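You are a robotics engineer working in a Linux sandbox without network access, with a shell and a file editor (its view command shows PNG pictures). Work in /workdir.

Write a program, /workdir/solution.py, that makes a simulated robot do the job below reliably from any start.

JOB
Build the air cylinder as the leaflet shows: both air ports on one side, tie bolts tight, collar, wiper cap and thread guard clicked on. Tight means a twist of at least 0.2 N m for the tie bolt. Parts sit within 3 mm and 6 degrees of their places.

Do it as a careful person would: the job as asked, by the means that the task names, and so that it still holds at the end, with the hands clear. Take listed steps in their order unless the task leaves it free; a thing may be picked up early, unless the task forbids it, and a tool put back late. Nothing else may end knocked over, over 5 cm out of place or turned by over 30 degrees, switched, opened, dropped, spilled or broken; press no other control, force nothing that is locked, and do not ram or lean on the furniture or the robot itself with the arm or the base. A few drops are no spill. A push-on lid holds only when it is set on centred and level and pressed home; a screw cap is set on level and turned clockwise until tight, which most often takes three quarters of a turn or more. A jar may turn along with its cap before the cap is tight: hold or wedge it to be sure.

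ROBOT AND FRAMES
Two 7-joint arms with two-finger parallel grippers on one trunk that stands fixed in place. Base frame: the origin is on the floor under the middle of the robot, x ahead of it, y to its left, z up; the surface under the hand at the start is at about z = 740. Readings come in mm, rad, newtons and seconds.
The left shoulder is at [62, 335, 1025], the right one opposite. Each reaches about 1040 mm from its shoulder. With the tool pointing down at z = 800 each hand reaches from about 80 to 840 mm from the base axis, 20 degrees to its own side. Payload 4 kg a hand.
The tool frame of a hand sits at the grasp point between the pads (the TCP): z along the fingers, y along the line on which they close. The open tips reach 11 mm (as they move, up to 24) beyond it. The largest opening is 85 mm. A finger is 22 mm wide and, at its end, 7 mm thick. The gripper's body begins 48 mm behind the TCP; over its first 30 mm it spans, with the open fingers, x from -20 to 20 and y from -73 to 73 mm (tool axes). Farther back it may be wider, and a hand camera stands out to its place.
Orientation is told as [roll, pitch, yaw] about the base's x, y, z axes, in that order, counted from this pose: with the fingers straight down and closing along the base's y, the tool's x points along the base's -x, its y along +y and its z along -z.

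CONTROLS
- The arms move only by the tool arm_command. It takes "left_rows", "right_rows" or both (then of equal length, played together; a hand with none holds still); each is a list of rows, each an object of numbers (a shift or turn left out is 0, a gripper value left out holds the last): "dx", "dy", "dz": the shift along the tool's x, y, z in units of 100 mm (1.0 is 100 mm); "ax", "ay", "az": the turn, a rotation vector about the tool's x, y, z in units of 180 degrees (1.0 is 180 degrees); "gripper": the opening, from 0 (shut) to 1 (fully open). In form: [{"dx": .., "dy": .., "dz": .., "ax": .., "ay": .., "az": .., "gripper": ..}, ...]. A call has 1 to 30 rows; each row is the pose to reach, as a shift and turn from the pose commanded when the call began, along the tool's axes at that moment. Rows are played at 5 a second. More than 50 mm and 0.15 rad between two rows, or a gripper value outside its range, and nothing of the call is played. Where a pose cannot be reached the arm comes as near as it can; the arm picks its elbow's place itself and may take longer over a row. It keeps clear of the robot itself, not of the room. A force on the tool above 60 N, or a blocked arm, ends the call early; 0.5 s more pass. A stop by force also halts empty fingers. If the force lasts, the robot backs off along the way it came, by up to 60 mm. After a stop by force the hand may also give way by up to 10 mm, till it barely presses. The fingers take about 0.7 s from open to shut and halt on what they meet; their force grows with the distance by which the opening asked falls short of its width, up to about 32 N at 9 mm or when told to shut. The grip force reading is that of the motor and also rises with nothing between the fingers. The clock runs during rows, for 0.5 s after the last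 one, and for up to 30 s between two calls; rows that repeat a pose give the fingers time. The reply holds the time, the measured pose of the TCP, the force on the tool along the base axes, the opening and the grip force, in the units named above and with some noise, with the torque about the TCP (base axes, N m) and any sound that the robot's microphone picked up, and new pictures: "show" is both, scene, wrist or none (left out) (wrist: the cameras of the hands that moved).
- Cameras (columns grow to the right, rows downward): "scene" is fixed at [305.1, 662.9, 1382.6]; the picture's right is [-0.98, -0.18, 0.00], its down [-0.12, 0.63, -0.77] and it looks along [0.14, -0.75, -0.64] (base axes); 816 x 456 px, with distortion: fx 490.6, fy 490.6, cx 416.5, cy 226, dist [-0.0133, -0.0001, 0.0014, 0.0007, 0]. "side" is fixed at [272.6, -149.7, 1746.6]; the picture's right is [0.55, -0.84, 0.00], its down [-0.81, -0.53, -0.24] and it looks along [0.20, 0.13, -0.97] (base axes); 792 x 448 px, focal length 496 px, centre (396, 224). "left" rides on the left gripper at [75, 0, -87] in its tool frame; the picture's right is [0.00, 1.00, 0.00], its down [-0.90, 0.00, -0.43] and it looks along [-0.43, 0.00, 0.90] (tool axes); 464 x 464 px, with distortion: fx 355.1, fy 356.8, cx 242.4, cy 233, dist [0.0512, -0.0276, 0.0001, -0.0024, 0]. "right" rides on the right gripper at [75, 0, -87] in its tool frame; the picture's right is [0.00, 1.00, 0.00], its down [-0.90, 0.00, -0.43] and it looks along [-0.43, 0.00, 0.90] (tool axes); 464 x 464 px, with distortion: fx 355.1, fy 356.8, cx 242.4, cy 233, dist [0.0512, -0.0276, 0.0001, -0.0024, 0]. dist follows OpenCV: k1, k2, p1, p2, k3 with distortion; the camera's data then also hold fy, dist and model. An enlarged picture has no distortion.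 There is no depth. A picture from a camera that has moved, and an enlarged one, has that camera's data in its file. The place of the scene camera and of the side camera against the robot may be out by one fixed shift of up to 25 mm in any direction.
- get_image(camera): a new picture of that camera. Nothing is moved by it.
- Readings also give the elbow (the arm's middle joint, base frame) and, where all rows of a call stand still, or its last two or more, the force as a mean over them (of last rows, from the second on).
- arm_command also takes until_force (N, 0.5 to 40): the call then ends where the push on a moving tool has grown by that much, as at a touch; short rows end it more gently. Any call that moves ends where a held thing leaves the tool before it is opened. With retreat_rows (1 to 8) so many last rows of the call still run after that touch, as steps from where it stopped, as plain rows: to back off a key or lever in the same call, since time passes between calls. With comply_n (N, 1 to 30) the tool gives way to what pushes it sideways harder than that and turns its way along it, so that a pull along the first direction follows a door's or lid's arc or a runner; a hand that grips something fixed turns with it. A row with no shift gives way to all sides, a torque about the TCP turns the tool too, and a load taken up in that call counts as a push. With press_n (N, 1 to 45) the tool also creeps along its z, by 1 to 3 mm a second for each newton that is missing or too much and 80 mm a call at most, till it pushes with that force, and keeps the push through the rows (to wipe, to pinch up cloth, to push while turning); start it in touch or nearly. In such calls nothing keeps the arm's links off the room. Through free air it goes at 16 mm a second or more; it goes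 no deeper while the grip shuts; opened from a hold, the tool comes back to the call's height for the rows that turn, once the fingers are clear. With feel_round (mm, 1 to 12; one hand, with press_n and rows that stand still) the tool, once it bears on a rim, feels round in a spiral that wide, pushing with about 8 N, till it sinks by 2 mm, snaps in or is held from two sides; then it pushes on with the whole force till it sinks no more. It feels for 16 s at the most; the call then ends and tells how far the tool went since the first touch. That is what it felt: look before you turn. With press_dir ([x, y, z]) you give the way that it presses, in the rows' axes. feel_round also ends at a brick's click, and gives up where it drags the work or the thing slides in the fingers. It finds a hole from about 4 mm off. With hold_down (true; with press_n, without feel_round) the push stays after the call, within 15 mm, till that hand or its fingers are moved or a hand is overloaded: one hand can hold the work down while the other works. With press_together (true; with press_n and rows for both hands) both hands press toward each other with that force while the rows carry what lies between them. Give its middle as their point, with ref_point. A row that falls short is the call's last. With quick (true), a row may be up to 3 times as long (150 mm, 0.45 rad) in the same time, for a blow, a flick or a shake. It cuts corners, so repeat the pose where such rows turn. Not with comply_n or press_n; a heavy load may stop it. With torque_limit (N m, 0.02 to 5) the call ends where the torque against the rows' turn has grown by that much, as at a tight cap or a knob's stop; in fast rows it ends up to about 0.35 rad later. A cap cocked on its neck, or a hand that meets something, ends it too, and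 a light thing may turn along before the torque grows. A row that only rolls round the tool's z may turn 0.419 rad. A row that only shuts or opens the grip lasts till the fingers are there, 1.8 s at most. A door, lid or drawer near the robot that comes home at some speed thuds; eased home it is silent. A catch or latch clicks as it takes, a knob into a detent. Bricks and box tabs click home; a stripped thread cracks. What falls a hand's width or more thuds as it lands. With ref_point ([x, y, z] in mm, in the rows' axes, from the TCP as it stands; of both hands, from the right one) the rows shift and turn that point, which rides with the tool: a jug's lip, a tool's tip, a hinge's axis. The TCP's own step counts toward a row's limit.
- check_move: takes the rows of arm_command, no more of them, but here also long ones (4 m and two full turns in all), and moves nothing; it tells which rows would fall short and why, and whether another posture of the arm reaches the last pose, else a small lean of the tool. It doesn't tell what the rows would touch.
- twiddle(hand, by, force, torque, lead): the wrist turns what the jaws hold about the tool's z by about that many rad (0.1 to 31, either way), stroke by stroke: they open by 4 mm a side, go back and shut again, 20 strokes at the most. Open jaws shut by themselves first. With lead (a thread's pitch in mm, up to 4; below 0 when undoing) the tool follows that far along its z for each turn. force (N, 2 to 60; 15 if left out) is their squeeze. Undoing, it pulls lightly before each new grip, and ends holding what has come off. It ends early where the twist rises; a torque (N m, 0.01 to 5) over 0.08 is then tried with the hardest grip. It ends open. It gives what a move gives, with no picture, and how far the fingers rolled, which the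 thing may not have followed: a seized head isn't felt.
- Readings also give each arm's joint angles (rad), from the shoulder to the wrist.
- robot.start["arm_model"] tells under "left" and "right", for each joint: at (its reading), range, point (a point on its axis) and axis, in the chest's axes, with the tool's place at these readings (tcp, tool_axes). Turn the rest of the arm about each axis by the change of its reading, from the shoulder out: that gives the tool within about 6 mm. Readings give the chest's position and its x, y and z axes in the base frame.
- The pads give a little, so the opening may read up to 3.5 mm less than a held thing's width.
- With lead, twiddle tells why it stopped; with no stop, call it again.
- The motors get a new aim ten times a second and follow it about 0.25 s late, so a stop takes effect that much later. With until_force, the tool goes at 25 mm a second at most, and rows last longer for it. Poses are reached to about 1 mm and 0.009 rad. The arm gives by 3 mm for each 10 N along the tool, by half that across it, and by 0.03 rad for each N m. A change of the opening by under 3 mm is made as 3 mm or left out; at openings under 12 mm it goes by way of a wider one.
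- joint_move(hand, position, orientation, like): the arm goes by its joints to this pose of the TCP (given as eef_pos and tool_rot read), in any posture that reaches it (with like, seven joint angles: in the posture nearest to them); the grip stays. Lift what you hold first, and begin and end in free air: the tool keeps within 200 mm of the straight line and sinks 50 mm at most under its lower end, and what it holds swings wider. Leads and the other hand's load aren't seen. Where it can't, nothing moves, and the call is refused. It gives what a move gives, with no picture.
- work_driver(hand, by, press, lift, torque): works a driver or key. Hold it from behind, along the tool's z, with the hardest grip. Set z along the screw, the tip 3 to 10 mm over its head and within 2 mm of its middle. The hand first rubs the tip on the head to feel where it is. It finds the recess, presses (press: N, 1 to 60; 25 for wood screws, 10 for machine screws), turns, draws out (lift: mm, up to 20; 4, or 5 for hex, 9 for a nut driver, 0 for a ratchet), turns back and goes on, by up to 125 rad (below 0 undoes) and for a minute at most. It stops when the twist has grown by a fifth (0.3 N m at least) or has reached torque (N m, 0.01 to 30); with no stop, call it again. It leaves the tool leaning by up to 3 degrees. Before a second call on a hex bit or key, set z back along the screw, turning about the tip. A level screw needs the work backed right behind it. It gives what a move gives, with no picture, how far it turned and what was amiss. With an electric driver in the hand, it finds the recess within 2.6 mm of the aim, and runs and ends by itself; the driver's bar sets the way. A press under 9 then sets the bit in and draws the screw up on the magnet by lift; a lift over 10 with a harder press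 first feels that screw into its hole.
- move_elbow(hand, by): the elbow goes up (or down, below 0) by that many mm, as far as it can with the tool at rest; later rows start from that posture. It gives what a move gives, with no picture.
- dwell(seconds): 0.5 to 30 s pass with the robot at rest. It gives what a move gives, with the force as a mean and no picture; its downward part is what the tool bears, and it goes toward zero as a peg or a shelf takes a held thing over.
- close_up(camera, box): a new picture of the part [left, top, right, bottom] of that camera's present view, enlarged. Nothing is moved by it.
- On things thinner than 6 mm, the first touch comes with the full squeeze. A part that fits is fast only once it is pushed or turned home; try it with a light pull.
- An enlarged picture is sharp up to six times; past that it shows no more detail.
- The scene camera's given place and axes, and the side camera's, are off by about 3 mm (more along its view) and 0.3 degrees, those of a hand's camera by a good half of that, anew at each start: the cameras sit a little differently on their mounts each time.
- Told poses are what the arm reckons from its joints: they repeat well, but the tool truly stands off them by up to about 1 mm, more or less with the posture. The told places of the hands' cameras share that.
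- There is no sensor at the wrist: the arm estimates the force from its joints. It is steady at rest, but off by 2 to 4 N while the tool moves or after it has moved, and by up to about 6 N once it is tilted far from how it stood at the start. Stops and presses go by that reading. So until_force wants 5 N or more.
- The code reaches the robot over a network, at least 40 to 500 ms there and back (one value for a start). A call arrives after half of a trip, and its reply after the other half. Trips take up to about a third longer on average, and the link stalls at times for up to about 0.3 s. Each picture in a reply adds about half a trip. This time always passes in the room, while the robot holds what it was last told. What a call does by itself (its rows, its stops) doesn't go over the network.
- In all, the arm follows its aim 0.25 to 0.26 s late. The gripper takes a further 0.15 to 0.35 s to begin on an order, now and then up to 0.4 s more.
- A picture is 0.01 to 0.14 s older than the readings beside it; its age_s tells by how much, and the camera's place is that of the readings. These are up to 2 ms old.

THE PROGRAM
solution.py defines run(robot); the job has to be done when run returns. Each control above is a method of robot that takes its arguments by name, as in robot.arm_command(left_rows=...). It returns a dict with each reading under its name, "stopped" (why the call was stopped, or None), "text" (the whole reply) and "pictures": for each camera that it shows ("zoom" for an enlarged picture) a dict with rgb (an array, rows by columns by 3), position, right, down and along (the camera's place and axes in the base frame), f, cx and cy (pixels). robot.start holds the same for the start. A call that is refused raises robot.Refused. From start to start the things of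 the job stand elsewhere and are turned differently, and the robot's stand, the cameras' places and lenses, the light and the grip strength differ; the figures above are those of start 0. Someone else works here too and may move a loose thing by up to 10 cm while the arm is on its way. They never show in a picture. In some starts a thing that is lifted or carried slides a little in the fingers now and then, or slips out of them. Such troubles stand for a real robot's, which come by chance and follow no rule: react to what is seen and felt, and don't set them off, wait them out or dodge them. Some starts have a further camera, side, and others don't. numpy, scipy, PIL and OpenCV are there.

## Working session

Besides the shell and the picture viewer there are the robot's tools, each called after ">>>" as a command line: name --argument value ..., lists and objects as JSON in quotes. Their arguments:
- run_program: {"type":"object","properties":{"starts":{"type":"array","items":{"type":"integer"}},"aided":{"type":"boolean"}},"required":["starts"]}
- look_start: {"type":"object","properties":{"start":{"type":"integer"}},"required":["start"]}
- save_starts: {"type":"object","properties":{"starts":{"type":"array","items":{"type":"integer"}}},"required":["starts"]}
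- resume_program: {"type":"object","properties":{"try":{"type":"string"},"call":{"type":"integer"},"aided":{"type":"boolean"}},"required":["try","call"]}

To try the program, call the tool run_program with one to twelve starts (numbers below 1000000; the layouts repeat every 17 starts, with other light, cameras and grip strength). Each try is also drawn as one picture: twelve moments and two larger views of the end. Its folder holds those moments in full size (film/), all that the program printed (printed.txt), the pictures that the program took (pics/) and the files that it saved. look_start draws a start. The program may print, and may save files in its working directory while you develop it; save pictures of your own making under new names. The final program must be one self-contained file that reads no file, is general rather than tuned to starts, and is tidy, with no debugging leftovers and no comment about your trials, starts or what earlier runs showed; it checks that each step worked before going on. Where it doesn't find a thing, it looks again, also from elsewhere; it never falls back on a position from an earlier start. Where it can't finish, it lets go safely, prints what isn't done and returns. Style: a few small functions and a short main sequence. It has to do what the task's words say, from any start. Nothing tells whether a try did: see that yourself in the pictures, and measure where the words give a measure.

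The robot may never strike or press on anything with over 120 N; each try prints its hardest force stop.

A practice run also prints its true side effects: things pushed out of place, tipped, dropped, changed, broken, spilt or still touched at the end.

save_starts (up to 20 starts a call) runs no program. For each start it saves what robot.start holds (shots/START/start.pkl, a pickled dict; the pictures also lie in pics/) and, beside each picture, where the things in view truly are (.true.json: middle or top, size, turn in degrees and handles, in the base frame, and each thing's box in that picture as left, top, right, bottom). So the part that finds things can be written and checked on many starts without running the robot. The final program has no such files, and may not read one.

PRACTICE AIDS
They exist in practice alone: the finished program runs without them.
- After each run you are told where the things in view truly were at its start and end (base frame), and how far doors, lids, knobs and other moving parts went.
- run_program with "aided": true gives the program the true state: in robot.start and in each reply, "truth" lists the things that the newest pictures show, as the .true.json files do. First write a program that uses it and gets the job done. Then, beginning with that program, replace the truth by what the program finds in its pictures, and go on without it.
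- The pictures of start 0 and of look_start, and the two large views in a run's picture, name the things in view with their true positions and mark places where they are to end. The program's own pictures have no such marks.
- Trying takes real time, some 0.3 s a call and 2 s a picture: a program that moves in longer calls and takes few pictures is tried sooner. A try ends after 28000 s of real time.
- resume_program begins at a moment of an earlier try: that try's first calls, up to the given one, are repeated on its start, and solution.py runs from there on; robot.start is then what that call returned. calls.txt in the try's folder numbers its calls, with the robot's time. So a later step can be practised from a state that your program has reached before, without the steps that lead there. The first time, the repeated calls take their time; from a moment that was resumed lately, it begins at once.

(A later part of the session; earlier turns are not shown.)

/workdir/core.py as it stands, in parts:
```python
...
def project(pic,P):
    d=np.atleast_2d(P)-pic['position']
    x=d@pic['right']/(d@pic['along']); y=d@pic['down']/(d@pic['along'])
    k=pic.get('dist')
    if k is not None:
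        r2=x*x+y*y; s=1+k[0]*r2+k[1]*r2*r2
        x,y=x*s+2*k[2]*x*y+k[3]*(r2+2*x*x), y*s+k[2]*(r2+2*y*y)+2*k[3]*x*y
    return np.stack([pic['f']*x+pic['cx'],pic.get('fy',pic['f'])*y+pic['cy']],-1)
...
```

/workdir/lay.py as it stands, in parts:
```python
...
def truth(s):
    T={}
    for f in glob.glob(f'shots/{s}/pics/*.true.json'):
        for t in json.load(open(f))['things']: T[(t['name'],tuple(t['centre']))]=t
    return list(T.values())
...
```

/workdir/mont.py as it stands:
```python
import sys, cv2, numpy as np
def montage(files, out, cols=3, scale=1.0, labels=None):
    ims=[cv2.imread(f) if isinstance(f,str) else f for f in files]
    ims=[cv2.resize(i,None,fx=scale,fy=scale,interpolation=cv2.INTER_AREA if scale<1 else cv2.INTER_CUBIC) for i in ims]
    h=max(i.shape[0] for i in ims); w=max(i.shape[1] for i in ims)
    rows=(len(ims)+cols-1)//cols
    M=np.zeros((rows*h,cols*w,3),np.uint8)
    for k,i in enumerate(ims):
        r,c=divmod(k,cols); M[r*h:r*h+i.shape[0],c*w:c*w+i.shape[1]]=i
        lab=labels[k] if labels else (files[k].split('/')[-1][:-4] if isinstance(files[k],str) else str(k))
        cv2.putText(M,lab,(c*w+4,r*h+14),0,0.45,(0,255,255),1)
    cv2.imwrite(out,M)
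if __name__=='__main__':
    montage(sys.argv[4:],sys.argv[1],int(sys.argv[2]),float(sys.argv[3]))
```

>>> run_program --starts '[21,22,23,24,25,27,29,30,32,33]'

```text
start 21: the program ran to its end; ended at 46 s after 20 calls; force stops 0; side effects: none; picture: runs/026_start21/film.png
truly, at the start (base frame, mm): cylinder base middle [511.0, 95.0, 762.0], turned -87.0 degrees; barrel seal middle [565.0, -40.0, 755.0], turned -90.0 degrees; bumper ring middle [408.0, 100.0, 744.0], turned 74.0 degrees; piston rod middle [652.0, -382.0, 828.0], turned -77.0 degrees; piston seal middle [443.0, -246.0, 744.0], turned -174.0 degrees; guide ring middle [708.0, -248.0, 745.0], turned -53.0 degrees; magnet ring middle [384.0, 309.0, 744.0], turned -19.0 degrees; piston seal middle [360.0, -102.0, 744.0], turned 129.0 degrees; piston disc middle [619.0, -42.0, 744.0], turned -139.0 degrees; cylinder barrel middle [455.0, -39.0, 788.0], turned 113.0 degrees; stepped seal middle [489.0, 235.0, 745.0], turned -136.0 degrees; cylinder head middle [337.0, -360.0, 759.0], turned -37.0 degrees; guide bush middle [388.0, -179.0, 753.0], turned -98.0 degrees; tie bolt middle [566.0, -111.0, 826.0], turned -90.0 degrees; tie bolt middle [566.0, -167.0, 826.0], turned -90.0 degrees; tie bolt middle [566.0, -223.0, 826.0], turned -90.0 degrees
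truly, at the end (base frame, mm): cylinder base middle [511.0, 95.0, 762.0], turned -87.0 degrees; barrel seal middle [565.0, -40.0, 755.0], turned -90.0 degrees; bumper ring middle [408.0, 100.0, 744.0], turned 74.0 degrees; piston rod middle [652.0, -382.0, 828.0], turned -77.0 degrees; piston seal middle [443.0, -246.0, 744.0], turned -174.0 degrees; guide ring middle [708.0, -248.0, 745.0], turned -53.0 degrees; magnet ring middle [384.0, 309.0, 744.0], turned -19.0 degrees; piston seal middle [360.0, -102.0, 744.0], turned 129.0 degrees; piston disc middle [619.0, -42.0, 744.0], turned -139.0 degrees; cylinder barrel middle [455.0, -39.0, 788.0], turned 113.0 degrees; stepped seal middle [489.0, 235.0, 745.0], turned -136.0 degrees; cylinder head middle [337.0, -360.0, 759.0], turned -37.0 degrees; guide bush middle [388.0, -179.0, 753.0], turned -98.0 degrees; tie bolt middle [566.0, -111.0, 826.0], turned -90.0 degrees; tie bolt middle [566.0, -167.0, 826.0], turned -90.0 degrees; tie bolt middle [566.0, -223.0, 826.0], turned -90.0 degrees

start 22: the program ran to its end; ended at 44 s after 20 calls; force stops 0; side effects: none; picture: runs/026_start22/film.png
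truly, at the start (base frame, mm): cylinder base middle [597.0, 66.0, 762.0], turned -64.0 degrees; barrel seal middle [715.0, -90.0, 755.0], turned -90.0 degrees; bumper ring middle [537.0, 331.0, 744.0], turned -171.0 degrees; piston rod middle [591.0, -359.0, 828.0], turned -151.0 degrees; piston seal middle [483.0, -33.0, 744.0], turned -8.0 degrees; guide ring middle [766.0, -68.0, 745.0], turned 139.0 degrees; magnet ring middle [460.0, 156.0, 744.0], turned -128.0 degrees; piston seal middle [595.0, -69.0, 744.0], turned 47.0 degrees; piston disc middle [529.0, -212.0, 744.0], turned -19.0 degrees; cylinder barrel middle [758.0, 49.0, 788.0], turned -148.0 degrees; stepped seal middle [594.0, 224.0, 745.0], turned 74.0 degrees; cylinder head middle [850.0, -350.0, 759.0], turned -144.0 degrees; guide bush middle [533.0, -151.0, 753.0], turned -175.0 degrees; tie bolt middle [716.0, -161.0, 826.0], turned -90.0 degrees; tie bolt middle [716.0, -217.0, 826.0], turned -90.0 degrees; tie bolt middle [716.0, -273.0, 826.0], turned -90.0 degrees
truly, at the end (base frame, mm): cylinder base middle [597.0, 66.0, 762.0], turned -64.0 degrees; barrel seal middle [715.0, -90.0, 755.0], turned -90.0 degrees; bumper ring middle [537.0, 331.0, 744.0], turned -171.0 degrees; piston rod middle [591.0, -359.0, 828.0], turned -151.0 degrees; piston seal middle [483.0, -33.0, 744.0], turned -8.0 degrees; guide ring middle [766.0, -68.0, 745.0], turned 139.0 degrees; magnet ring middle [460.0, 156.0, 744.0], turned -128.0 degrees; piston seal middle [595.0, -69.0, 744.0], turned 47.0 degrees; piston disc middle [529.0, -212.0, 744.0], turned -19.0 degrees; cylinder barrel middle [758.0, 49.0, 788.0], turned -148.0 degrees; stepped seal middle [594.0, 224.0, 745.0], turned 74.0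 degrees; cylinder head middle [850.0, -350.0, 759.0], turned -144.0 degrees; guide bush middle [533.0, -151.0, 753.0], turned -175.0 degrees; tie bolt middle [716.0, -161.0, 826.0], turned -90.0 degrees; tie bolt middle [716.0, -217.0, 826.0], turned -90.0 degrees; tie bolt middle [716.0, -273.0, 826.0], turned -90.0 degrees

start 23: the program ran to its end; ended at 48 s after 20 calls; force stops 0; side effects: none; picture: runs/026_start23/film.png
truly, at the start (base frame, mm): cylinder base middle [616.0, -235.0, 762.0], turned -60.0 degrees; barrel seal middle [715.0, -40.0, 755.0], turned -90.0 degrees; bumper ring middle [491.0, 211.0, 744.0], turned -171.0 degrees; piston rod middle [697.0, -440.0, 812.0], turned 86.0 degrees; piston seal middle [474.0, 279.0, 744.0], turned -176.0 degrees; guide ring middle [827.0, -166.0, 745.0], turned 28.0 degrees; magnet ring middle [559.0, 294.0, 744.0], turned 78.0 degrees; piston seal middle [453.0, -362.0, 744.0], turned 173.0 degrees; piston disc middle [745.0, 94.0, 744.0], turned -77.0 degrees; cylinder barrel middle [738.0, 299.0, 788.0], turned -8.0 degrees; stepped seal middle [624.0, -2.0, 745.0], turned -37.0 degrees; cylinder head middle [461.0, -18.0, 759.0], turned -176.0 degrees; guide bush middle [750.0, 202.0, 753.0], turned 72.0 degrees; tie bolt middle [716.0, -111.0, 826.0], turned -90.0 degrees; tie bolt middle [716.0, -167.0, 826.0], turned -90.0 degrees; tie bolt middle [716.0, -223.0, 826.0], turned -90.0 degrees
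truly, at the end (base frame, mm): cylinder base middle [616.0, -235.0, 762.0], turned -60.0 degrees; barrel seal middle [715.0, -40.0, 755.0], turned -90.0 degrees; bumper ring middle [491.0, 211.0, 744.0], turned -171.0 degrees; piston rod middle [697.0, -440.0, 812.0], turned 86.0 degrees; piston seal middle [474.0, 279.0, 744.0], turned -176.0 degrees; guide ring middle [827.0, -166.0, 745.0], turned 28.0 degrees; magnet ring middle [559.0, 294.0, 744.0], turned 78.0 degrees; piston seal middle [453.0, -362.0, 744.0], turned 173.0 degrees; piston disc middle [745.0, 94.0, 744.0], turned -77.0 degrees; cylinder barrel middle [738.0, 299.0, 788.0], turned -8.0 degrees; stepped seal middle [624.0, -2.0, 745.0], turned -37.0 degrees; cylinder head middle [461.0, -18.0, 759.0], turned -176.0 degrees; guide bush middle [750.0, 202.0, 753.0], turned 72.0 degrees; tie bolt middle [716.0, -111.0, 826.0], turned -90.0 degrees; tie bolt middle [716.0, -167.0, 826.0], turned -90.0 degrees; tie bolt middle [716.0, -223.0, 826.0], turned -90.0 degrees

start 24: the program ran to its end; ended at 48 s after 20 calls; force stops 0; side effects: none; picture: runs/026_start24/film.png
truly, at the start (base frame, mm): cylinder base middle [623.0, -25.0, 762.0], turned 171.0 degrees; barrel seal middle [715.0, -140.0, 755.0], turned -90.0 degrees; bumper ring middle [465.0, -130.0, 744.0], turned 85.0 degrees; piston rod middle [492.0, -518.0, 828.0], turned 138.0 degrees; piston seal middle [505.0, 38.0, 744.0], turned 45.0 degrees; guide ring middle [574.0, -188.0, 745.0], turned 134.0 degrees; magnet ring middle [649.0, 180.0, 744.0], turned -76.0 degrees; piston seal middle [661.0, -139.0, 744.0], turned -95.0 degrees; piston disc middle [515.0, 125.0, 744.0], turned -92.0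 degrees; cylinder barrel middle [750.0, 185.0, 788.0], turned 44.0 degrees; stepped seal middle [640.0, 95.0, 745.0], turned 109.0 degrees; cylinder head middle [630.0, -446.0, 759.0], turned -70.0 degrees; guide bush middle [623.0, -315.0, 753.0], turned 179.0 degrees; tie bolt middle [716.0, -211.0, 826.0], turned -90.0 degrees; tie bolt middle [716.0, -267.0, 826.0], turned -90.0 degrees; tie bolt middle [716.0, -323.0, 826.0], turned -90.0 degrees
truly, at the end (base frame, mm): cylinder base middle [623.0, -25.0, 762.0], turned 171.0 degrees; barrel seal middle [715.0, -140.0, 755.0], turned -90.0 degrees; bumper ring middle [465.0, -130.0, 744.0], turned 85.0 degrees; piston rod middle [492.0, -518.0, 828.0], turned 138.0 degrees; piston seal middle [505.0, 38.0, 744.0], turned 45.0 degrees; guide ring middle [574.0, -188.0, 745.0], turned 134.0 degrees; magnet ring middle [649.0, 180.0, 744.0], turned -76.0 degrees; piston seal middle [661.0, -139.0, 744.0], turned -95.0 degrees; piston disc middle [515.0, 125.0, 744.0], turned -92.0 degrees; cylinder barrel middle [750.0, 185.0, 788.0], turned 44.0 degrees; stepped seal middle [640.0, 95.0, 745.0], turned 109.0 degrees; cylinder head middle [630.0, -446.0, 759.0], turned -70.0 degrees; guide bush middle [623.0, -315.0, 753.0], turned 179.0 degrees; tie bolt middle [716.0, -211.0, 826.0], turned -90.0 degrees; tie bolt middle [716.0, -267.0, 826.0], turned -90.0 degrees; tie bolt middle [716.0, -323.0, 826.0], turned -90.0 degrees

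start 25: the program ran to its end; ended at 47 s after 20 calls; force stops 0; side effects: none; picture: runs/026_start25/film.png
truly, at the start (base frame, mm): cylinder base middle [400.0, -32.0, 762.0], turned -85.0 degrees; barrel seal middle [565.0, -140.0, 755.0], turned -90.0 degrees; bumper ring middle [328.0, -224.0, 744.0], turned 101.0 degrees; piston rod middle [466.0, -237.0, 828.0], turned 104.0 degrees; piston seal middle [592.0, 52.0, 744.0], turned 118.0 degrees; guide ring middle [488.0, -162.0, 745.0], turned 175.0 degrees; magnet ring middle [341.0, 147.0, 744.0], turned -107.0 degrees; piston seal middle [289.0, -421.0, 744.0], turned -127.0 degrees; piston disc middle [474.0, -349.0, 744.0], turned 170.0 degrees; cylinder barrel middle [558.0, -35.0, 788.0], turned -103.0 degrees; stepped seal middle [286.0, 23.0, 745.0], turned 70.0 degrees; cylinder head middle [385.0, -434.0, 759.0], turned -6.0 degrees; guide bush middle [695.0, -415.0, 753.0], turned 70.0 degrees; tie bolt middle [566.0, -211.0, 826.0], turned -90.0 degrees; tie bolt middle [566.0, -267.0, 826.0], turned -90.0 degrees; tie bolt middle [566.0, -323.0, 826.0], turned -90.0 degrees
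truly, at the end (base frame, mm): cylinder base middle [400.0, -32.0, 762.0], turned -85.0 degrees; barrel seal middle [565.0, -140.0, 755.0], turned -90.0 degrees; bumper ring middle [328.0, -224.0, 744.0], turned 101.0 degrees; piston rod middle [466.0, -237.0, 828.0], turned 104.0 degrees; piston seal middle [592.0, 52.0, 744.0], turned 118.0 degrees; guide ring middle [488.0, -162.0, 745.0], turned 175.0 degrees; magnet ring middle [341.0, 147.0, 744.0], turned -107.0 degrees; piston seal middle [289.0, -421.0, 744.0], turned -127.0 degrees; piston disc middle [474.0, -349.0, 744.0], turned 170.0 degrees; cylinder barrel middle [558.0, -35.0, 788.0], turned -103.0 degrees; stepped seal middle [286.0, 23.0, 745.0], turned 70.0 degrees; cylinder head middle [385.0, -434.0, 759.0], turned -6.0 degrees; guide bush middle [695.0, -415.0, 753.0], turned 70.0 degrees; tie bolt middle [566.0, -211.0, 826.0], turned -90.0 degrees; tie bolt middle [566.0, -267.0, 826.0], turned -90.0 degrees; tie bolt middle [566.0, -323.0, 826.0], turned -90.0 degrees

start 27: the program ran to its end; ended at 48 s after 20 calls; force stops 0; side effects: none; picture: runs/026_start27/film.png
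truly, at the start (base frame, mm): cylinder base middle [718.0, 28.0, 762.0], turned 88.0 degrees; barrel seal middle [715.0, -90.0, 755.0], turned -90.0 degrees; bumper ring middle [444.0, 36.0, 744.0], turned 152.0 degrees; piston rod middle [594.0, -175.0, 828.0], turned 145.0 degrees; piston seal middle [515.0, 187.0, 744.0], turned 8.0 degrees; guide ring middle [513.0, -283.0, 745.0], turned 23.0 degrees; magnet ring middle [539.0, 77.0, 744.0], turned -147.0 degrees; piston seal middle [463.0, -79.0, 744.0], turned -24.0 degrees; piston disc middle [612.0, -330.0, 744.0], turned -66.0 degrees; cylinder barrel middle [667.0, 275.0, 788.0], turned 71.0 degrees; stepped seal middle [617.0, 184.0, 745.0], turned -172.0 degrees; cylinder head middle [817.0, -281.0, 759.0], turned -75.0 degrees; guide bush middle [635.0, 97.0, 753.0], turned 78.0 degrees; tie bolt middle [716.0, -161.0, 826.0], turned -90.0 degrees; tie bolt middle [716.0, -217.0, 826.0], turned -90.0 degrees; tie bolt middle [716.0, -273.0, 826.0], turned -90.0 degrees
truly, at the end (base frame, mm): cylinder base middle [718.0, 28.0, 762.0], turned 88.0 degrees; barrel seal middle [715.0, -90.0, 755.0], turned -90.0 degrees; bumper ring middle [444.0, 36.0, 744.0], turned 152.0 degrees; piston rod middle [594.0, -175.0, 828.0], turned 145.0 degrees; piston seal middle [515.0, 187.0, 744.0], turned 8.0 degrees; guide ring middle [513.0, -283.0, 745.0], turned 23.0 degrees; magnet ring middle [539.0, 77.0, 744.0], turned -147.0 degrees; piston seal middle [463.0, -79.0, 744.0], turned -24.0 degrees; piston disc middle [612.0, -330.0, 744.0], turned -66.0 degrees; cylinder barrel middle [667.0, 275.0, 788.0], turned 71.0 degrees; stepped seal middle [617.0, 184.0, 745.0], turned -172.0 degrees; cylinder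 head middle [817.0, -281.0, 759.0], turned -75.0 degrees; guide bush middle [635.0, 97.0, 753.0], turned 78.0 degrees; tie bolt middle [716.0, -161.0, 826.0], turned -90.0 degrees; tie bolt middle [716.0, -217.0, 826.0], turned -90.0 degrees; tie bolt middle [716.0, -273.0, 826.0], turned -90.0 degrees

start 29: the program ran to its end; ended at 51 s after 20 calls; force stops 0; side effects: none; picture: runs/026_start29/film.png
truly, at the start (base frame, mm): cylinder base middle [502.0, -117.0, 762.0], turned 148.0 degrees; barrel seal middle [715.0, -90.0, 755.0], turned -90.0 degrees; bumper ring middle [509.0, -246.0, 744.0], turned -7.0 degrees; piston rod middle [869.0, -270.0, 828.0], turned -106.0 degrees; piston seal middle [555.0, -386.0, 744.0], turned -59.0 degrees; guide ring middle [461.0, -444.0, 745.0], turned -35.0 degrees; magnet ring middle [414.0, 109.0, 744.0], turned 92.0 degrees; piston seal middle [416.0, -256.0, 744.0], turned 124.0 degrees; piston disc middle [787.0, -199.0, 744.0], turned 5.0 degrees; cylinder barrel middle [725.0, 126.0, 788.0], turned 152.0 degrees; stepped seal middle [669.0, 241.0, 745.0], turned 73.0 degrees; cylinder head middle [604.0, -266.0, 759.0], turned -90.0 degrees; guide bush middle [461.0, -332.0, 753.0], turned -133.0 degrees; tie bolt middle [716.0, -161.0, 826.0], turned -90.0 degrees; tie bolt middle [716.0, -217.0, 826.0], turned -90.0 degrees; tie bolt middle [716.0, -273.0, 826.0], turned -90.0 degrees
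truly, at the end (base frame, mm): cylinder base middle [502.0, -117.0, 762.0], turned 148.0 degrees; barrel seal middle [715.0, -90.0, 755.0], turned -90.0 degrees; bumper ring middle [509.0, -246.0, 744.0], turned -7.0 degrees; piston rod middle [869.0, -270.0, 828.0], turned -106.0 degrees; piston seal middle [555.0, -386.0, 744.0], turned -59.0 degrees; guide ring middle [461.0, -444.0, 745.0], turned -35.0 degrees; magnet ring middle [414.0, 109.0, 744.0], turned 92.0 degrees; piston seal middle [416.0, -256.0, 744.0], turned 124.0 degrees; piston disc middle [787.0, -199.0, 744.0], turned 5.0 degrees; cylinder barrel middle [725.0, 126.0, 788.0], turned 152.0 degrees; stepped seal middle [669.0, 241.0, 745.0], turned 73.0 degrees; cylinder head middle [604.0, -266.0, 759.0], turned -90.0 degrees; guide bush middle [461.0, -332.0, 753.0], turned -133.0 degrees; tie bolt middle [716.0, -161.0, 826.0], turned -90.0 degrees; tie bolt middle [716.0, -217.0, 826.0], turned -90.0 degrees; tie bolt middle [716.0, -273.0, 826.0], turned -90.0 degrees

start 30: the program ran to its end; ended at 47 s after 20 calls; force stops 0; side effects: none; picture: runs/026_start30/film.png
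truly, at the start (base frame, mm): cylinder base middle [529.0, 18.0, 762.0], turned -76.0 degrees; barrel seal middle [665.0, -40.0, 755.0], turned -90.0 degrees; bumper ring middle [557.0, -108.0, 744.0], turned 36.0 degrees; piston rod middle [823.0, -310.0, 828.0], turned 9.0 degrees; piston seal middle [406.0, 201.0, 744.0], turned -171.0 degrees; guide ring middle [461.0, -395.0, 745.0], turned 147.0 degrees; magnet ring middle [510.0, 197.0, 744.0], turned 31.0 degrees; piston seal middle [416.0, 47.0, 744.0], turned 139.0 degrees; piston disc middle [746.0, -235.0, 744.0], turned -107.0 degrees; cylinder barrel middle [490.0, 322.0, 788.0], turned 81.0 degrees; stepped seal middle [620.0, 305.0, 745.0], turned 109.0 degrees; cylinder head middle [568.0, -279.0, 759.0], turned 133.0 degrees; guide bush middle [595.0, 196.0, 753.0], turned -56.0 degrees; tie bolt middle [666.0, -111.0, 826.0], turned -90.0 degrees; tie bolt middle [666.0, -167.0, 826.0], turned -90.0 degrees; tie bolt middle [666.0, -223.0, 826.0], turned -90.0 degrees
truly, at the end (base frame, mm): cylinder base middle [529.0, 18.0, 762.0], turned -76.0 degrees; barrel seal middle [665.0, -40.0, 755.0], turned -90.0 degrees; bumper ring middle [557.0, -108.0, 744.0], turned 36.0 degrees; piston rod middle [823.0, -310.0, 828.0], turned 9.0 degrees; piston seal middle [406.0, 201.0, 744.0], turned -171.0 degrees; guide ring middle [461.0, -395.0, 745.0], turned 147.0 degrees; magnet ring middle [510.0, 197.0, 744.0], turned 31.0 degrees; piston seal middle [416.0, 47.0, 744.0], turned 139.0 degrees; piston disc middle [746.0, -235.0, 744.0], turned -107.0 degrees; cylinder barrel middle [490.0, 322.0, 788.0], turned 81.0 degrees; stepped seal middle [620.0, 305.0, 745.0], turned 109.0 degrees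; cylinder head middle [568.0, -279.0, 759.0], turned 133.0 degrees; guide bush middle [595.0, 196.0, 753.0], turned -56.0 degrees; tie bolt middle [666.0, -111.0, 826.0], turned -90.0 degrees; tie bolt middle [666.0, -167.0, 826.0], turned -90.0 degrees; tie bolt middle [666.0, -223.0, 826.0], turned -90.0 degrees

start 32: the program ran to its end; ended at 43 s after 20 calls; force stops 0; side effects: none; picture: runs/026_start32/film.png
truly, at the start (base frame, mm): cylinder base middle [551.0, 29.0, 762.0], turned -90.0 degrees; barrel seal middle [715.0, -90.0, 755.0], turned -90.0 degrees; bumper ring middle [505.0, 153.0, 744.0], turned 32.0 degrees; piston rod middle [495.0, -227.0, 828.0], turned -156.0 degrees; piston seal middle [616.0, -88.0, 744.0], turned 160.0 degrees; guide ring middle [468.0, -379.0, 745.0], turned 161.0 degrees; magnet ring middle [657.0, 100.0, 744.0], turned -80.0 degrees; piston seal middle [644.0, 16.0, 744.0], turned 105.0 degrees; piston disc middle [724.0, 17.0, 744.0], turned 5.0 degrees; cylinder barrel middle [556.0, 233.0, 788.0], turned -12.0 degrees; stepped seal middle [422.0, 178.0, 745.0], turned -37.0 degrees; cylinder head middle [584.0, -333.0, 759.0], turned -100.0 degrees; guide bush middle [656.0, 161.0, 753.0], turned -60.0 degrees; tie bolt middle [716.0, -161.0, 826.0], turned -90.0 degrees; tie bolt middle [716.0, -217.0, 826.0], turned -90.0 degrees; tie bolt middle [716.0, -273.0, 826.0], turned -90.0 degrees
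truly, at the end (base frame, mm): cylinder base middle [551.0, 29.0, 762.0], turned -90.0 degrees; barrel seal middle [715.0, -90.0, 755.0], turned -90.0 degrees; bumper ring middle [505.0, 153.0, 744.0], turned 32.0 degrees; piston rod middle [495.0, -227.0, 828.0], turned -156.0 degrees; piston seal middle [616.0, -88.0, 744.0], turned 160.0 degrees; guide ring middle [468.0, -379.0, 745.0], turned 161.0 degrees; magnet ring middle [657.0, 100.0, 744.0], turned -80.0 degrees; piston seal middle [644.0, 16.0, 744.0], turned 105.0 degrees; piston disc middle [724.0, 17.0, 744.0], turned 5.0 degrees; cylinder barrel middle [556.0, 233.0, 788.0], turned -12.0 degrees; stepped seal middle [422.0, 178.0, 745.0], turned -37.0 degrees; cylinder head middle [584.0, -333.0, 759.0], turned -100.0 degrees; guide bush middle [656.0, 161.0, 753.0], turned -60.0 degrees; tie bolt middle [716.0, -161.0, 826.0], turned -90.0 degrees; tie bolt middle [716.0, -217.0, 826.0], turned -90.0 degrees; tie bolt middle [716.0, -273.0, 826.0], turned -90.0 degrees

start 33: the program ran to its end; ended at 45 s after 20 calls; force stops 0; side effects: none; picture: runs/026_start33/film.png
truly, at the start (base frame, mm): cylinder base middle [557.0, -7.0, 762.0], turned 179.0 degrees; barrel seal middle [665.0, -90.0, 755.0], turned -90.0 degrees; bumper ring middle [711.0, 132.0, 744.0], turned -137.0 degrees; piston rod middle [810.0, -404.0, 756.0], turned 81.0 degrees; piston seal middle [539.0, 122.0, 744.0], turned -75.0 degrees; guide ring middle [545.0, -179.0, 745.0], turned 94.0 degrees; magnet ring middle [635.0, 115.0, 744.0], turned -174.0 degrees; piston seal middle [445.0, -102.0, 744.0], turned -143.0 degrees; piston disc middle [406.0, -313.0, 744.0], turned 62.0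 degrees; cylinder barrel middle [699.0, 29.0, 788.0], turned -76.0 degrees; stepped seal middle [447.0, 124.0, 745.0], turned 79.0 degrees; cylinder head middle [522.0, -320.0, 759.0], turned -115.0 degrees; guide bush middle [376.0, -8.0, 753.0], turned 178.0 degrees; tie bolt middle [666.0, -161.0, 826.0], turned -90.0 degrees; tie bolt middle [666.0, -217.0, 826.0], turned -90.0 degrees; tie bolt middle [666.0, -273.0, 826.0], turned -90.0 degrees
truly, at the end (base frame, mm): cylinder base middle [557.0, -7.0, 762.0], turned 179.0 degrees; barrel seal middle [665.0, -90.0, 755.0], turned -90.0 degrees; bumper ring middle [711.0, 132.0, 744.0], turned -137.0 degrees; piston rod middle [810.0, -404.0, 756.0], turned 81.0 degrees; piston seal middle [539.0, 122.0, 744.0], turned -75.0 degrees; guide ring middle [545.0, -179.0, 745.0], turned 94.0 degrees; magnet ring middle [635.0, 115.0, 744.0], turned -174.0 degrees; piston seal middle [445.0, -102.0, 744.0], turned -143.0 degrees; piston disc middle [406.0, -313.0, 744.0], turned 62.0 degrees; cylinder barrel middle [699.0, 29.0, 788.0], turned -76.0 degrees; stepped seal middle [447.0, 124.0, 745.0], turned 79.0 degrees; cylinder head middle [522.0, -320.0, 759.0], turned -115.0 degrees; guide bush middle [376.0, -8.0, 753.0], turned 178.0 degrees; tie bolt middle [666.0, -161.0, 826.0], turned -90.0 degrees; tie bolt middle [666.0, -217.0, 826.0], turned -90.0 degrees; tie bolt middle [666.0, -273.0, 826.0], turned -90.0 degrees
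```

```bash
cd /workdir; ls -la --time-style=full-iso runs/026_start*/printed.txt | cut -c30-
```

```text
26-12-25 16:28:59.777252751 +0000 runs/026_start21/printed.txt
26-12-25 16:28:59.535591269 +0000 runs/026_start22/printed.txt
26-12-25 16:29:27.061253902 +0000 runs/026_start23/printed.txt
26-12-25 16:29:00.717469285 +0000 runs/026_start24/printed.txt
26-12-25 16:29:26.937253897 +0000 runs/026_start25/printed.txt
26-12-25 16:29:14.129253356 +0000 runs/026_start27/printed.txt
26-12-25 16:29:14.272216680 +0000 runs/026_start29/printed.txt
26-12-25 16:29:13.145253315 +0000 runs/026_start30/printed.txt
26-12-25 16:29:00.577053044 +0000 runs/026_start32/printed.txt
26-12-25 16:29:13.763875726 +0000 runs/026_start33/printed.txt
```

```bash
cd /workdir && python mont.py m1.png 3 1 $(ls runs/026_start23/pics/*_right.png | grep -v 000_) $(ls runs/026_start33/pics/*_right.png | grep -v 000_); python -c "
from lay import truth
for s in (6,16):
  print([t for t in truth(s) if 'rod' in t['name']])"
```

```text
[{'name': 'piston rod', 'centre': [697.0, -440.0, 812.0], 'size': [48.0, 48.0, 176.0], 'yaw': 86.0, 'tilt': 40, 'foot_top_z': [728.0, 896.0]}]
[{'name': 'piston rod', 'centre': [810.0, -404.0, 756.0], 'size': [48.0, 48.0, 176.0], 'yaw': 81.0, 'tilt': 97, 'foot_top_z': [712.0, 800.0]}]
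```

View /workdir/m1.png

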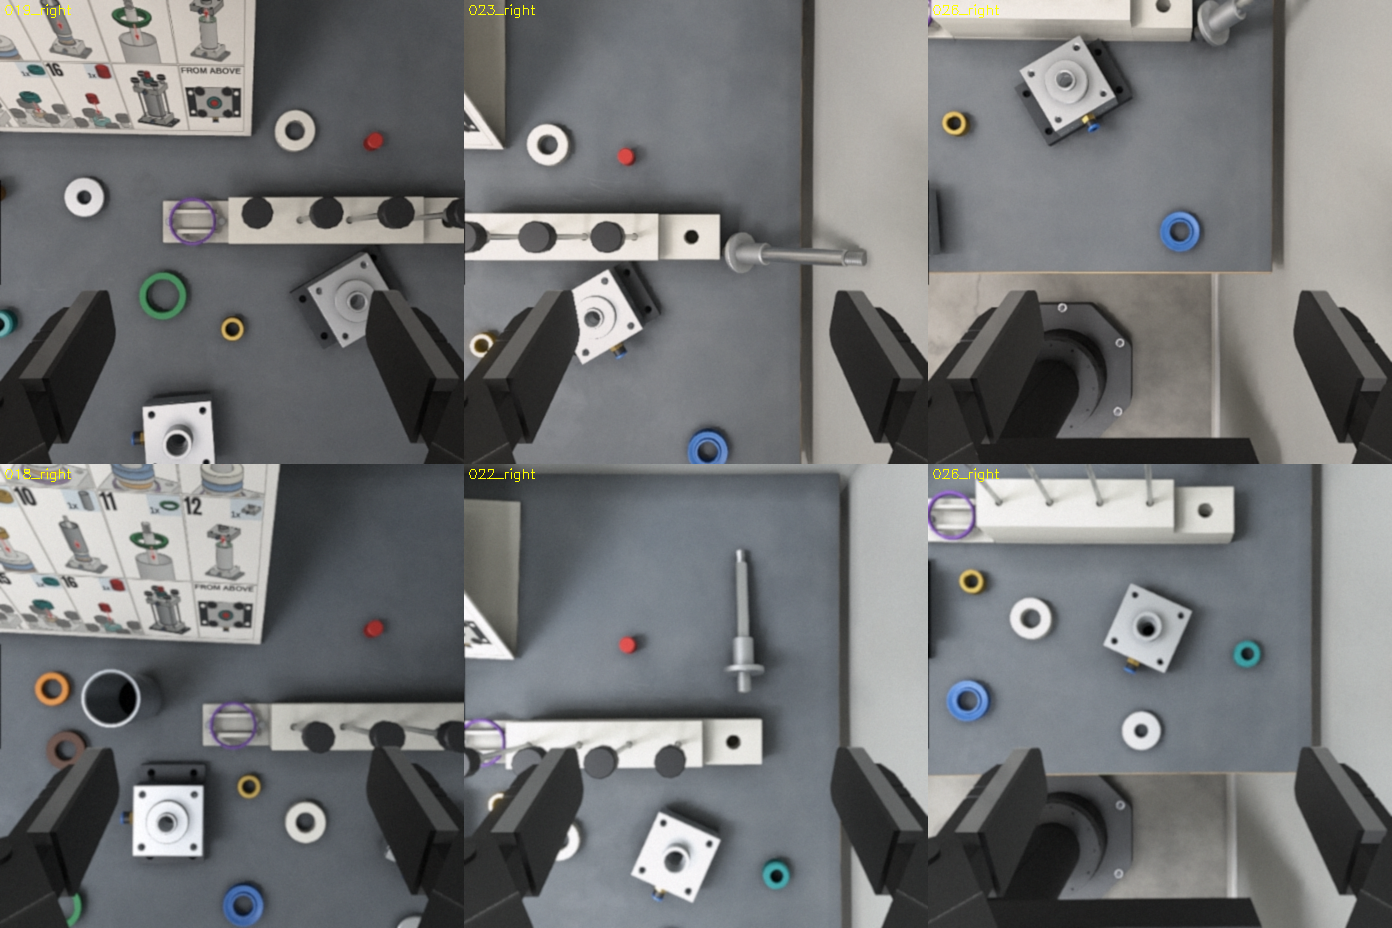

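```bash
cd /workdir
mkdir -p src && cat > src/a_geometry.py <<'EOF'
"""Assembles the air cylinder of the leaflet with two arms and their hand cameras.

Parts are found and measured by fitting their known outlines to the pictures. Grasps and paths
are chosen against a height map of the bench. Lengths are in mm, angles in rad; a pose is a
point and a rotation matrix, and the point of a part is the middle of its underside.
"""
from dataclasses import dataclass
from functools import lru_cache
from itertools import product

import cv2
import numpy as np
from scipy.optimize import least_squares
from scipy.spatial.transform import Rotation

TABLE = 740.0
LEVEL = np.eye(3)
UP = np.array([0.0, 0.0, 1.0])
DOWN = np.diag([-1.0, 1.0, -1.0])


class Trouble(Exception):
    """A step did not work out."""


# ---------------------------------------------------------------- geometry

def turn(vector):
    return Rotation.from_rotvec(vector).as_matrix()


def rz(angle):
    c, s = np.cos(angle), np.sin(angle)
    return np.array([[c, -s, 0], [s, c, 0], [0, 0, 1]])


def ry(angle):
    c, s = np.cos(angle), np.sin(angle)
    return np.array([[c, 0, s], [0, 1, 0], [-s, 0, c]])


def tool(yaw, lean=0.0):
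    """Fingers down, leaning about their closing line so that the camera comes lower."""
    return rz(yaw) @ ry(-lean) @ DOWN


def unit(v):
    return v / (np.linalg.norm(v, axis=-1, keepdims=True) + 1e-9)


def gap(a, b):
    """Distance as seen from above."""
    return np.linalg.norm((np.asarray(a) - b)[..., :2], axis=-1)


def heading(Q):
    return np.arctan2(Q[1, 0], Q[0, 0])


def tilt(Q):
    return np.arccos(np.clip(Q[2, 2], -1, 1))


def along(axis):
    """A frame with this z axis and a level y axis."""
    return rz(np.arctan2(axis[1], axis[0])) @ ry(np.arccos(np.clip(unit(axis)[2], -1, 1)))


def circle(r, z=0.0, n=16):
    a = np.linspace(0, 2 * np.pi, n, endpoint=False)
    return np.c_[r * np.cos(a), r * np.sin(a), np.full(n, z)]


def drum(r, low, high):
    return np.vstack([circle(r, low), circle(r, high)])


def box(xs, ys, zs, step=np.inf):
    """Corners of a box, or points about `step` apart on its faces."""
    axes = [np.linspace(a, b, max(2, int(np.ceil(abs(b - a) / step)) + 1)) for a, b in (xs, ys, zs)]
    P = np.array(list(product(*axes)))
    return P[((P == P.min(0)) | (P == P.max(0))).any(1)]


# ---------------------------------------------------------------- the parts

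class Shape:
    """A turned profile (radius, height), on a square plate with four bolt holes if `plate` is its top."""

    def __init__(self, profile, face=None, colour=None, hulls=None, plate=None):
        self.profile, self.plate = np.array(profile, float), plate
        self.radius, self.height = self.profile.max(0)
        self.face, self.colour = face, colour
        self.hulls = hulls or [drum(self.radius, 0, self.height)]
        self.extent = max(gap(h, 0).max() for h in self.hulls)
        section = np.zeros((int(self.height * 10) + 3, int(self.radius * 10) + 3), np.uint8)
        cv2.fillPoly(section, [np.round(self.profile * 10).astype(np.int32)], 1)
        self.section = cv2.erode(section, np.ones((3, 3)))

    def edges(self, eye):
        """Points and tangents of the edges that are seen from `eye`, in the part's own frame."""
        curves = []

        def hoop(r, z, middle=(0, 0, 0)):
            P = circle(r, z, int(16 + 2.5 * r))
            curves.append((P + middle, unit(np.cross(UP, P))))

        def line(a, b):
            steps = np.linspace(0, 1, int(np.linalg.norm(b - a) / 2) + 3)[1:-1, None]
            curves.append((a + steps * (b - a), 0 * steps + unit(b - a)))

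        for (r, z), (r2, z2) in zip(self.profile, np.roll(self.profile, -1, 0)):
            if r > 0 and (self.plate is None or z >= self.plate):
                hoop(r, z)
            if r == r2 and z2 > z + 2 and gap(eye, 0) > r > 0:
                for side in (-1, 1):
                    Q = rz(np.arctan2(eye[1], eye[0]) + side * np.arccos(r / gap(eye, 0)))
                    line(Q @ [r, 0, z], Q @ [r, 0, z2])
        for k in range(4 if self.plate else 0):
            Q = rz(k * np.pi / 2)
            line(Q @ [39.8, -39.8, self.plate], Q @ [39.8, 39.8, self.plate])
            hoop(4.7, self.plate, Q @ HOLE)
            hoop(3.2, self.plate - 1.5, Q @ HOLE)
        P, T = map(np.vstack, zip(*curves))
        steps = np.geomspace(0.4, max(self.height, 2 * self.radius), 50)[:, None]
        X = P[:, None] + unit(eye - P)[:, None] * steps
        i, j = np.round(X[..., 2] * 10).astype(int), np.round(gap(X, 0) * 10).astype(int)
        inside = (i >= 0) & (i < self.section.shape[0]) & (j < self.section.shape[1])
        seen = ~(self.section[i * inside, j * inside] * inside).any(1)
        return P[seen], T[seen]


def ring(outer, bore, height, colour, bevel=1.0, bore_bevel=1.0):
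    a, b, c, d = bore / 2, outer / 2, bore_bevel, bevel
    profile = [(a + c, 0), (b - d, 0), (b, d), (b, height - d), (b - d, height), (a + c, height), (a, height - c), (a, c)]
    return Shape(profile, (a, b, height - 0.5), colour)


HOLE = np.array([30.0, 30.0, 0.0])
METAL = None
# face: inner radius, outer radius and height of what is seen from above; colour: see View.colour.
SHAPES = {
    'base': Shape([(0, 34), (24.6, 34), (24.6, 38.8), (23.4, 40), (12, 40), (12, 44), (11, 45), (9.7, 45), (8.5, 43.8),
                   (8.5, 21), (0, 21)], (26, 38, 34), METAL, plate=34,
                  hulls=[box((-40, 40), (-60, 60), (0, 10)), box((-40, 40), (-40, 40), (0, 34)), drum(25, 34, 40),
                         drum(12, 40, 45), box((40, 56), (-8, 8), (12, 30))]),
    'barrel seal': ring(57, 50, 4, METAL, 0.9, 1.1),
    'bumper ring': ring(40, 25, 8, METAL),
    'piston rod': Shape([(0, 0), (7, 0), (8, 1), (8, 24), (24, 24), (24, 28.5), (23.5, 29), (12, 29), (12, 64), (10.5, 65.5),
                         (8, 65.5), (8, 159.5), (5.8, 161), (5.8, 175), (4.8, 176), (0, 176)], (13, 24, 28), METAL,
                        hulls=[drum(24, 24, 29), drum(12, 0, 65), drum(8, 65, 160), drum(6, 160, 176)]),
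    'piston seal': Shape([(13.5, 0), (24, 0), (24.4, 0.8), (23, 4.5), (24.4, 8.2), (24, 9), (16.8, 7), (15, 9), (13.5, 9),
                          (12.5, 8), (12.5, 1)], (12.5, 24.4, 8.5), METAL),
    'guide ring': ring(48.8, 25, 10, METAL, 0.9),
    'magnet ring': ring(47, 25, 8, METAL),
    'piston disc': ring(48.3, 16.8, 8, METAL, 1.1),
    'collar': ring(28, 16.7, 12, METAL, 0.8),
    'barrel': ring(57, 50, 96, METAL, 0.2, 1.4),
    'stepped seal': Shape([(20.5, 0), (23, 0), (24.5, 1.5), (24.5, 6), (28.5, 6), (28.5, 8.5), (28, 9), (21.5, 9), (20.5, 8)],
                          (20.5, 28.5, 8.5), METAL),
    'head': Shape([(16.9, 26), (16.9, 37.7), (16.6, 38), (12.8, 38), (12, 37.2), (12, 18), (8.5, 18), (8.5, 0), (16.9, 0)],
                  (19, 38, 26), METAL, plate=26,
                  hulls=[box((-40, 40), (-40, 40), (0, 26)), drum(17, 26, 38), box((40, 56), (-8, 8), (6, 24))]),
    'tie bolt': Shape([(0, 0), (2.5, 0), (3, 0.5), (3, 16), (3, 135), (7, 135), (7, 147), (12.3, 147), (12.3, 161), (0, 161)],
                      (0, 12.3, 160), METAL, hulls=[drum(3, 0, 135), drum(12.5, 135, 161)]),
    'guide bush': ring(23.2, 16.8, 26, METAL, 0.8, 0.8),
    'wiper cap': Shape([(15.5, 0), (16.2, 0.7), (16.2, 11), (14.2, 13), (8.4, 13), (8.4, 10), (13, 10), (13, 0)],
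                       (8.4, 16, 12), METAL),
    'thread guard': Shape([(0, 0), (9.5, 0), (9.5, 16.5), (8, 18), (0, 18)], (0, 9.4, 16.5), METAL),
}
KNOB = Shape([(0, 0), (12.2, 0), (12.2, 14), (0, 14)])


@dataclass(eq=False)
class Part:
    """A part and its pose; the x axis of the base and of the head points to the air port."""
    name: str
    at: np.ndarray
    Q: np.ndarray

    @property
    def shape(self):
        return SHAPES[self.name]

    def point(self, local):
        return self.at + np.asarray(local, float) @ self.Q.T

    def solids(self):
        return [self.point(hull) for hull in self.shape.hulls]
EOF
cat > src/b_view.py <<'EOF'


# ---------------------------------------------------------------- pictures

def edge_field(image, blur):
    """Edge strength (0 to 1) with the direction of the edge's normal as a doubled complex angle."""
    soft = cv2.GaussianBlur(image, (0, 0), blur)
    g = cv2.Sobel(soft, -1, 1, 0) + 1j * cv2.Sobel(soft, -1, 0, 1)
    return (g * g).sum(2) / (np.linalg.norm(g, axis=2) + 20) ** 2


class View:
    """A picture with its camera. `hidden` marks the pixels that nearer things cover."""

    def __init__(self, picture, correction=np.zeros(6)):
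        self.told = picture
        axes = np.array([picture['right'], picture['down'], picture['along']]).T
        self.eye = picture['position'] + axes @ correction[:3]
        self.axes = axes @ turn(correction[3:] / 100)
        self.focal = np.array([picture['f'], picture.get('fy', picture['f'])])
        self.centre = np.array([picture['cx'], picture['cy']])
        self.dist = np.array(picture.get('dist', np.zeros(5)), float)
        self.rgb = picture['rgb'].astype(np.float32)
        self.soft = cv2.GaussianBlur(self.rgb, (0, 0), 0.8)
        self.hidden = np.zeros(self.rgb.shape[:2], np.uint8)
        self.field = lru_cache(None)(lambda blur: edge_field(self.rgb, blur))

    def depth(self, P):
        return (P - self.eye) @ self.axes[:, 2]

    def project(self, P):
        d = (P - self.eye) @ self.axes
        x, y = np.moveaxis(np.clip(d[..., :2] / np.maximum(d[..., 2:], 1), -1.5, 1.5), -1, 0)
        k1, k2, p1, p2 = self.dist[:4]
        r2 = x * x + y * y
        s = 1 + k1 * r2 + k2 * r2 * r2 + 2 * p1 * y + 2 * p2 * x
        return np.stack([x * s + p2 * r2, y * s + p1 * r2], -1) * self.focal + self.centre

    def ray(self, uv):
        xy = cv2.undistortPoints(((np.reshape(uv, (-1, 1, 2)) - self.centre) / self.focal), np.eye(3), self.dist)[:, 0]
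        return unit(np.c_[xy, np.ones(len(xy))] @ self.axes.T)

    def hide(self, solids):
        for solid in solids:
            cv2.fillConvexPoly(self.hidden, cv2.convexHull(self.project(solid).astype(np.int32)), 1)
        return self

    def sample(self, image, uv, blank=0):
        """The image's nearest pixels; `blank` outside the picture and where it is hidden."""
        u, v = np.moveaxis(np.rint(uv).astype(int), -1, 0)
        height, width = self.hidden.shape
        cu, cv = u.clip(2, width - 3), v.clip(2, height - 3)
        return np.where((cu == u) & (cv == v) & (self.hidden[cv, cu] == 0), image[cv, cu], blank)

    def shows(self, P):
        return self.sample(self.hidden, self.project(P), 1) == 0

    def outline(self, shape, at, Q):
        """The visible edge points of a shape, with their pixels and their normals in the picture."""
        P, T = shape.edges(np.linalg.solve(Q, self.eye - at))
        P, T = at + P @ Q.T, T @ Q.T
        P, T = P[self.shows(P)], T[self.shows(P)]
        uv = self.project(P)
        return P, uv, unit(self.project(P + 0.1 * T) - uv)[:, ::-1] * [-1, 1]

    def search(self, shape, at, Q, reach, pivot=np.inf):
        """The best level shift of an outline within `reach`, and its score. A pivot height stays put."""
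        P, uv, normal = self.outline(shape, at, Q)
        if len(P) < 20:
            return at, 0.0
        scale = self.focal[0] / self.depth(P).mean()
        step = max(0.3, 0.7 / scale, reach / 25)
        shifts = step * np.mgrid[-1:2:1, -1:2:1] * 0
        ticks = np.arange(-reach, reach + step / 2, step)
        shifts = np.stack(np.meshgrid(ticks, ticks), -1).reshape(-1, 2)
        share = 1 - (P - at) @ Q[:, 2:] / pivot
        moves = np.stack([self.project(P + share * way) - uv for way in LEVEL[:2]])
        edges = self.sample(self.field(round(max(0.7, 0.8 * step * scale), 1)), uv + np.tensordot(shifts, moves, 1))
        scores = (edges * (normal @ [1, -1j]) ** 2).real.mean(1)
        return at + [*shifts[scores.argmax()], 0], scores.max()

    def pull(self, uv, normal, spread):
        """How far along their normals the nearest edges lie from these pixels, and how clear they are."""
        d = np.arange(-np.ceil(3 * spread) - 1, np.ceil(3 * spread) + 1.1, 0.5)
        X = (uv[:, None] + normal[:, None] * d[:, None]).astype(np.float32)
        strips = cv2.remap(self.soft, X[..., 0], X[..., 1], cv2.INTER_LINEAR, borderMode=cv2.BORDER_REPLICATE)
        slope = np.linalg.norm(np.gradient(strips, d, axis=1), axis=2)
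        bell = np.exp(-0.5 * (d / spread) ** 2)
        weight = slope * slope / (slope + 6) * bell + 1e-9
        return weight @ d / weight.sum(1), weight.sum(1) / (weight.sum(1) + 2 * bell.sum())

    def refine(self, shape, at, Q, play, spreads):
        """Settles an outline on the edges. `play` is the expected error in x, y, z and about them."""
        P0, _, normal = self.outline(shape, at, Q)
        if len(P0) < 20:
            return at, Q, 0.0
        x, stiffness = np.zeros(6), (np.array(play) + 1e-6) ** -2.0
        for spread in spreads:
            arms = (P0 - at) @ turn(x[3:]).T
            P = at + x[:3] + arms
            uv = self.project(P)
            offset, weight = self.pull(uv, normal, spread)
            ways = [*LEVEL, *(np.cross(axis, arms) for axis in LEVEL)]
            J = np.array([((self.project(P + way / 1000) - uv) * normal).sum(1) * 1000 for way in ways])
            x += np.linalg.solve(J * weight / 4 @ J.T + np.diag(stiffness), J * weight / 4 @ offset * 1.5 - x * stiffness)
        return at + x[:3], turn(x[3:]) @ Q, (weight * (abs(offset) < 0.35)).mean()

    def fit(self, shape, at, Q, reach, play, deep=0):
        """The pose near a guess, also up to `deep` along the line of sight, and the share of edges that agree."""
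        sight = unit(at - self.eye)
        tries = [self.search(shape, at + sight * d, Q, reach) for d in np.arange(-deep, deep + 1, 1.5)]
        at, Q, _ = self.refine(shape, max(tries, key=lambda t: t[1])[0], Q, play, (3, 3, 2, 2, 1.5, 1.5))
        return self.refine(shape, at, Q, play, (2, 1.5, 1.5, 1, 1, 1, 1, 1))
EOF
sed -i '/np.mgrid\[-1:2:1/d' src/b_view.py
cat > ol.py <<'EOF'
# offline helpers
import json,glob,os,time,numpy as np,cv2
from mont import montage
from lay import truth
np.set_printoptions(precision=2,suppress=True,linewidth=200)
def src(*names):
    g={}
    exec(compile(''.join(open(f).read() for f in sorted(glob.glob('src/*.py')) if not names or os.path.basename(f)[0] in names),'all','exec'),g); return g
def load(f):
    f=f.replace('.png','').replace('.json','')
    p={k:(np.array(v) if isinstance(v,list) else v) for k,v in json.load(open(f+'.json')).items()}
    p['rgb']=cv2.imread(f+'.png')[:,:,::-1].copy(); return p
def surveys():
    for d in sorted(glob.glob('runs/025_*')+glob.glob('runs/026_*')):
        s=int(d.split('start')[1]); yield s,[load(f) for f in sorted(glob.glob(d+'/pics/*.png')) if '/000_' not in f]
NAMES={'cylinder base':'base','cylinder barrel':'barrel','cylinder head':'head'}
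def true_parts(s):
    out=[]
    for t in truth(s%17):
        n=NAMES.get(t['name'],t['name']); c=np.array([*t['centre'][:2],t['foot_top_z'][0]],float); a=np.radians(t['yaw'])
        if n in('base','head'):
            out.append((n,c,a,t))
        else: out.append((n,c,a,t))
    return out
def draw(v,items,s=1.5):
    im=cv2.resize(v.told['rgb'][:,:,::-1],None,fx=s,fy=s,interpolation=cv2.INTER_CUBIC)
    for S,c,Q,col in items:
        P,uv,n=v.outline(S,np.array(c,float),Q)
        for u in uv: cv2.circle(im,tuple(np.round(((u+0.5)*s-0.5)*8).astype(int)),7,col,-1,cv2.LINE_AA,3)
    return im
EOF
cat > t1.py <<'EOF'
from ol import *
globals().update(src('a','b'))
C={}
for s,pics in surveys():
    for p in pics:
        v=View(p); med=np.median(v.rgb[:290].reshape(-1,3),0)
        for n,c,a,t in true_parts(s):
            if n not in SHAPES or t.get('tilt',0)>5: continue
            S=SHAPES[n]; r0,r1,z=S.face
            if n in('base','head'): continue
            P=c+circle((r0+r1)/2,z,32); uv=v.project(P)
            if uv.min()<5 or uv[:,0].max()>458 or uv[:,1].max()>285: continue
            col=np.median(v.rgb[np.rint(uv[:,1]).astype(int),np.rint(uv[:,0]).astype(int)],0)
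            C.setdefault(n,[]).append(np.r_[col,med])
for n,c in C.items():
    c=np.array(c); l=np.log(c[:,:3]+10)-np.log(c[:,3:]+10); f=np.c_[l[:,0]-l[:,1],l[:,2]-l[:,1],l.max(1)]
    print(f'{n:14}',len(c),np.median(c[:,:3],0),np.median(f,0),np.percentile(f,3,0),np.percentile(f,97,0))
print(np.percentile(np.vstack([np.array(c)[:,3:] for c in C.values()]),[1,10,50,90,99],0))
EOF
python t1.py; python -c "import cv2;print(cv2.__version__,hasattr(cv2,'createLineSegmentDetector'))"; python --version
```

```text
barrel         15 [157.5 161.5 164. ] [ 0.01 -0.01  0.18] [-0.01 -0.02 -0.4 ] [0.03 0.01 0.57]
stepped seal   22 [ 97.75 189.75 132.75] [-0.57 -0.37  0.24] [-0.62 -0.4   0.15] [-0.48 -0.33  0.38]
barrel seal    25 [117.   91.  143.5] [0.29 0.42 0.13] [ 0.15  0.18 -0.04] [0.37 0.54 0.27]
guide ring     23 [243.  239.  241.5] [ 0.04 -0.05  0.65] [ 0.02 -0.1   0.51] [ 0.07 -0.02  0.75]
guide bush     23 [122.5 100.   69.5] [ 0.26 -0.37 -0.06] [ 0.13 -0.52 -0.41] [ 0.34 -0.23  0.39]
tie bolt       51 [51. 53. 58.] [ 0.02 -0.02 -0.66] [ 0.   -0.04 -0.82] [ 0.04 -0.   -0.14]
bumper ring    21 [245.  184.  100.5] [ 0.32 -0.61  0.55] [ 0.16 -0.93  0.42] [ 0.44 -0.38  0.76]
magnet ring    22 [140.5 106.5  90.5] [ 0.29 -0.16 -0.01] [ 0.24 -0.18 -0.14] [ 0.33 -0.12  0.17]
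piston rod     19 [175.5 180.  184. ] [ 0.02 -0.03  0.31] [-0.   -0.04  0.09] [0.04 0.   0.5 ]
piston seal    37 [ 82.5 140.5 218. ] [-0.44  0.39  0.38] [-0.49  0.22  0.24] [-0.28  0.41  0.48]
piston disc    22 [208. 218. 218.] [ 0.03 -0.03  0.42] [ 0.01 -0.09  0.08] [ 0.06 -0.02  0.72]
[[ 84.   95.  101. ]
 [102.  105.  110. ]
 [127.  132.  137.5]
 [153.  155.  166.3]
 [168.  181.  206. ]]
4.12.0 True
Python 3.13.15
```

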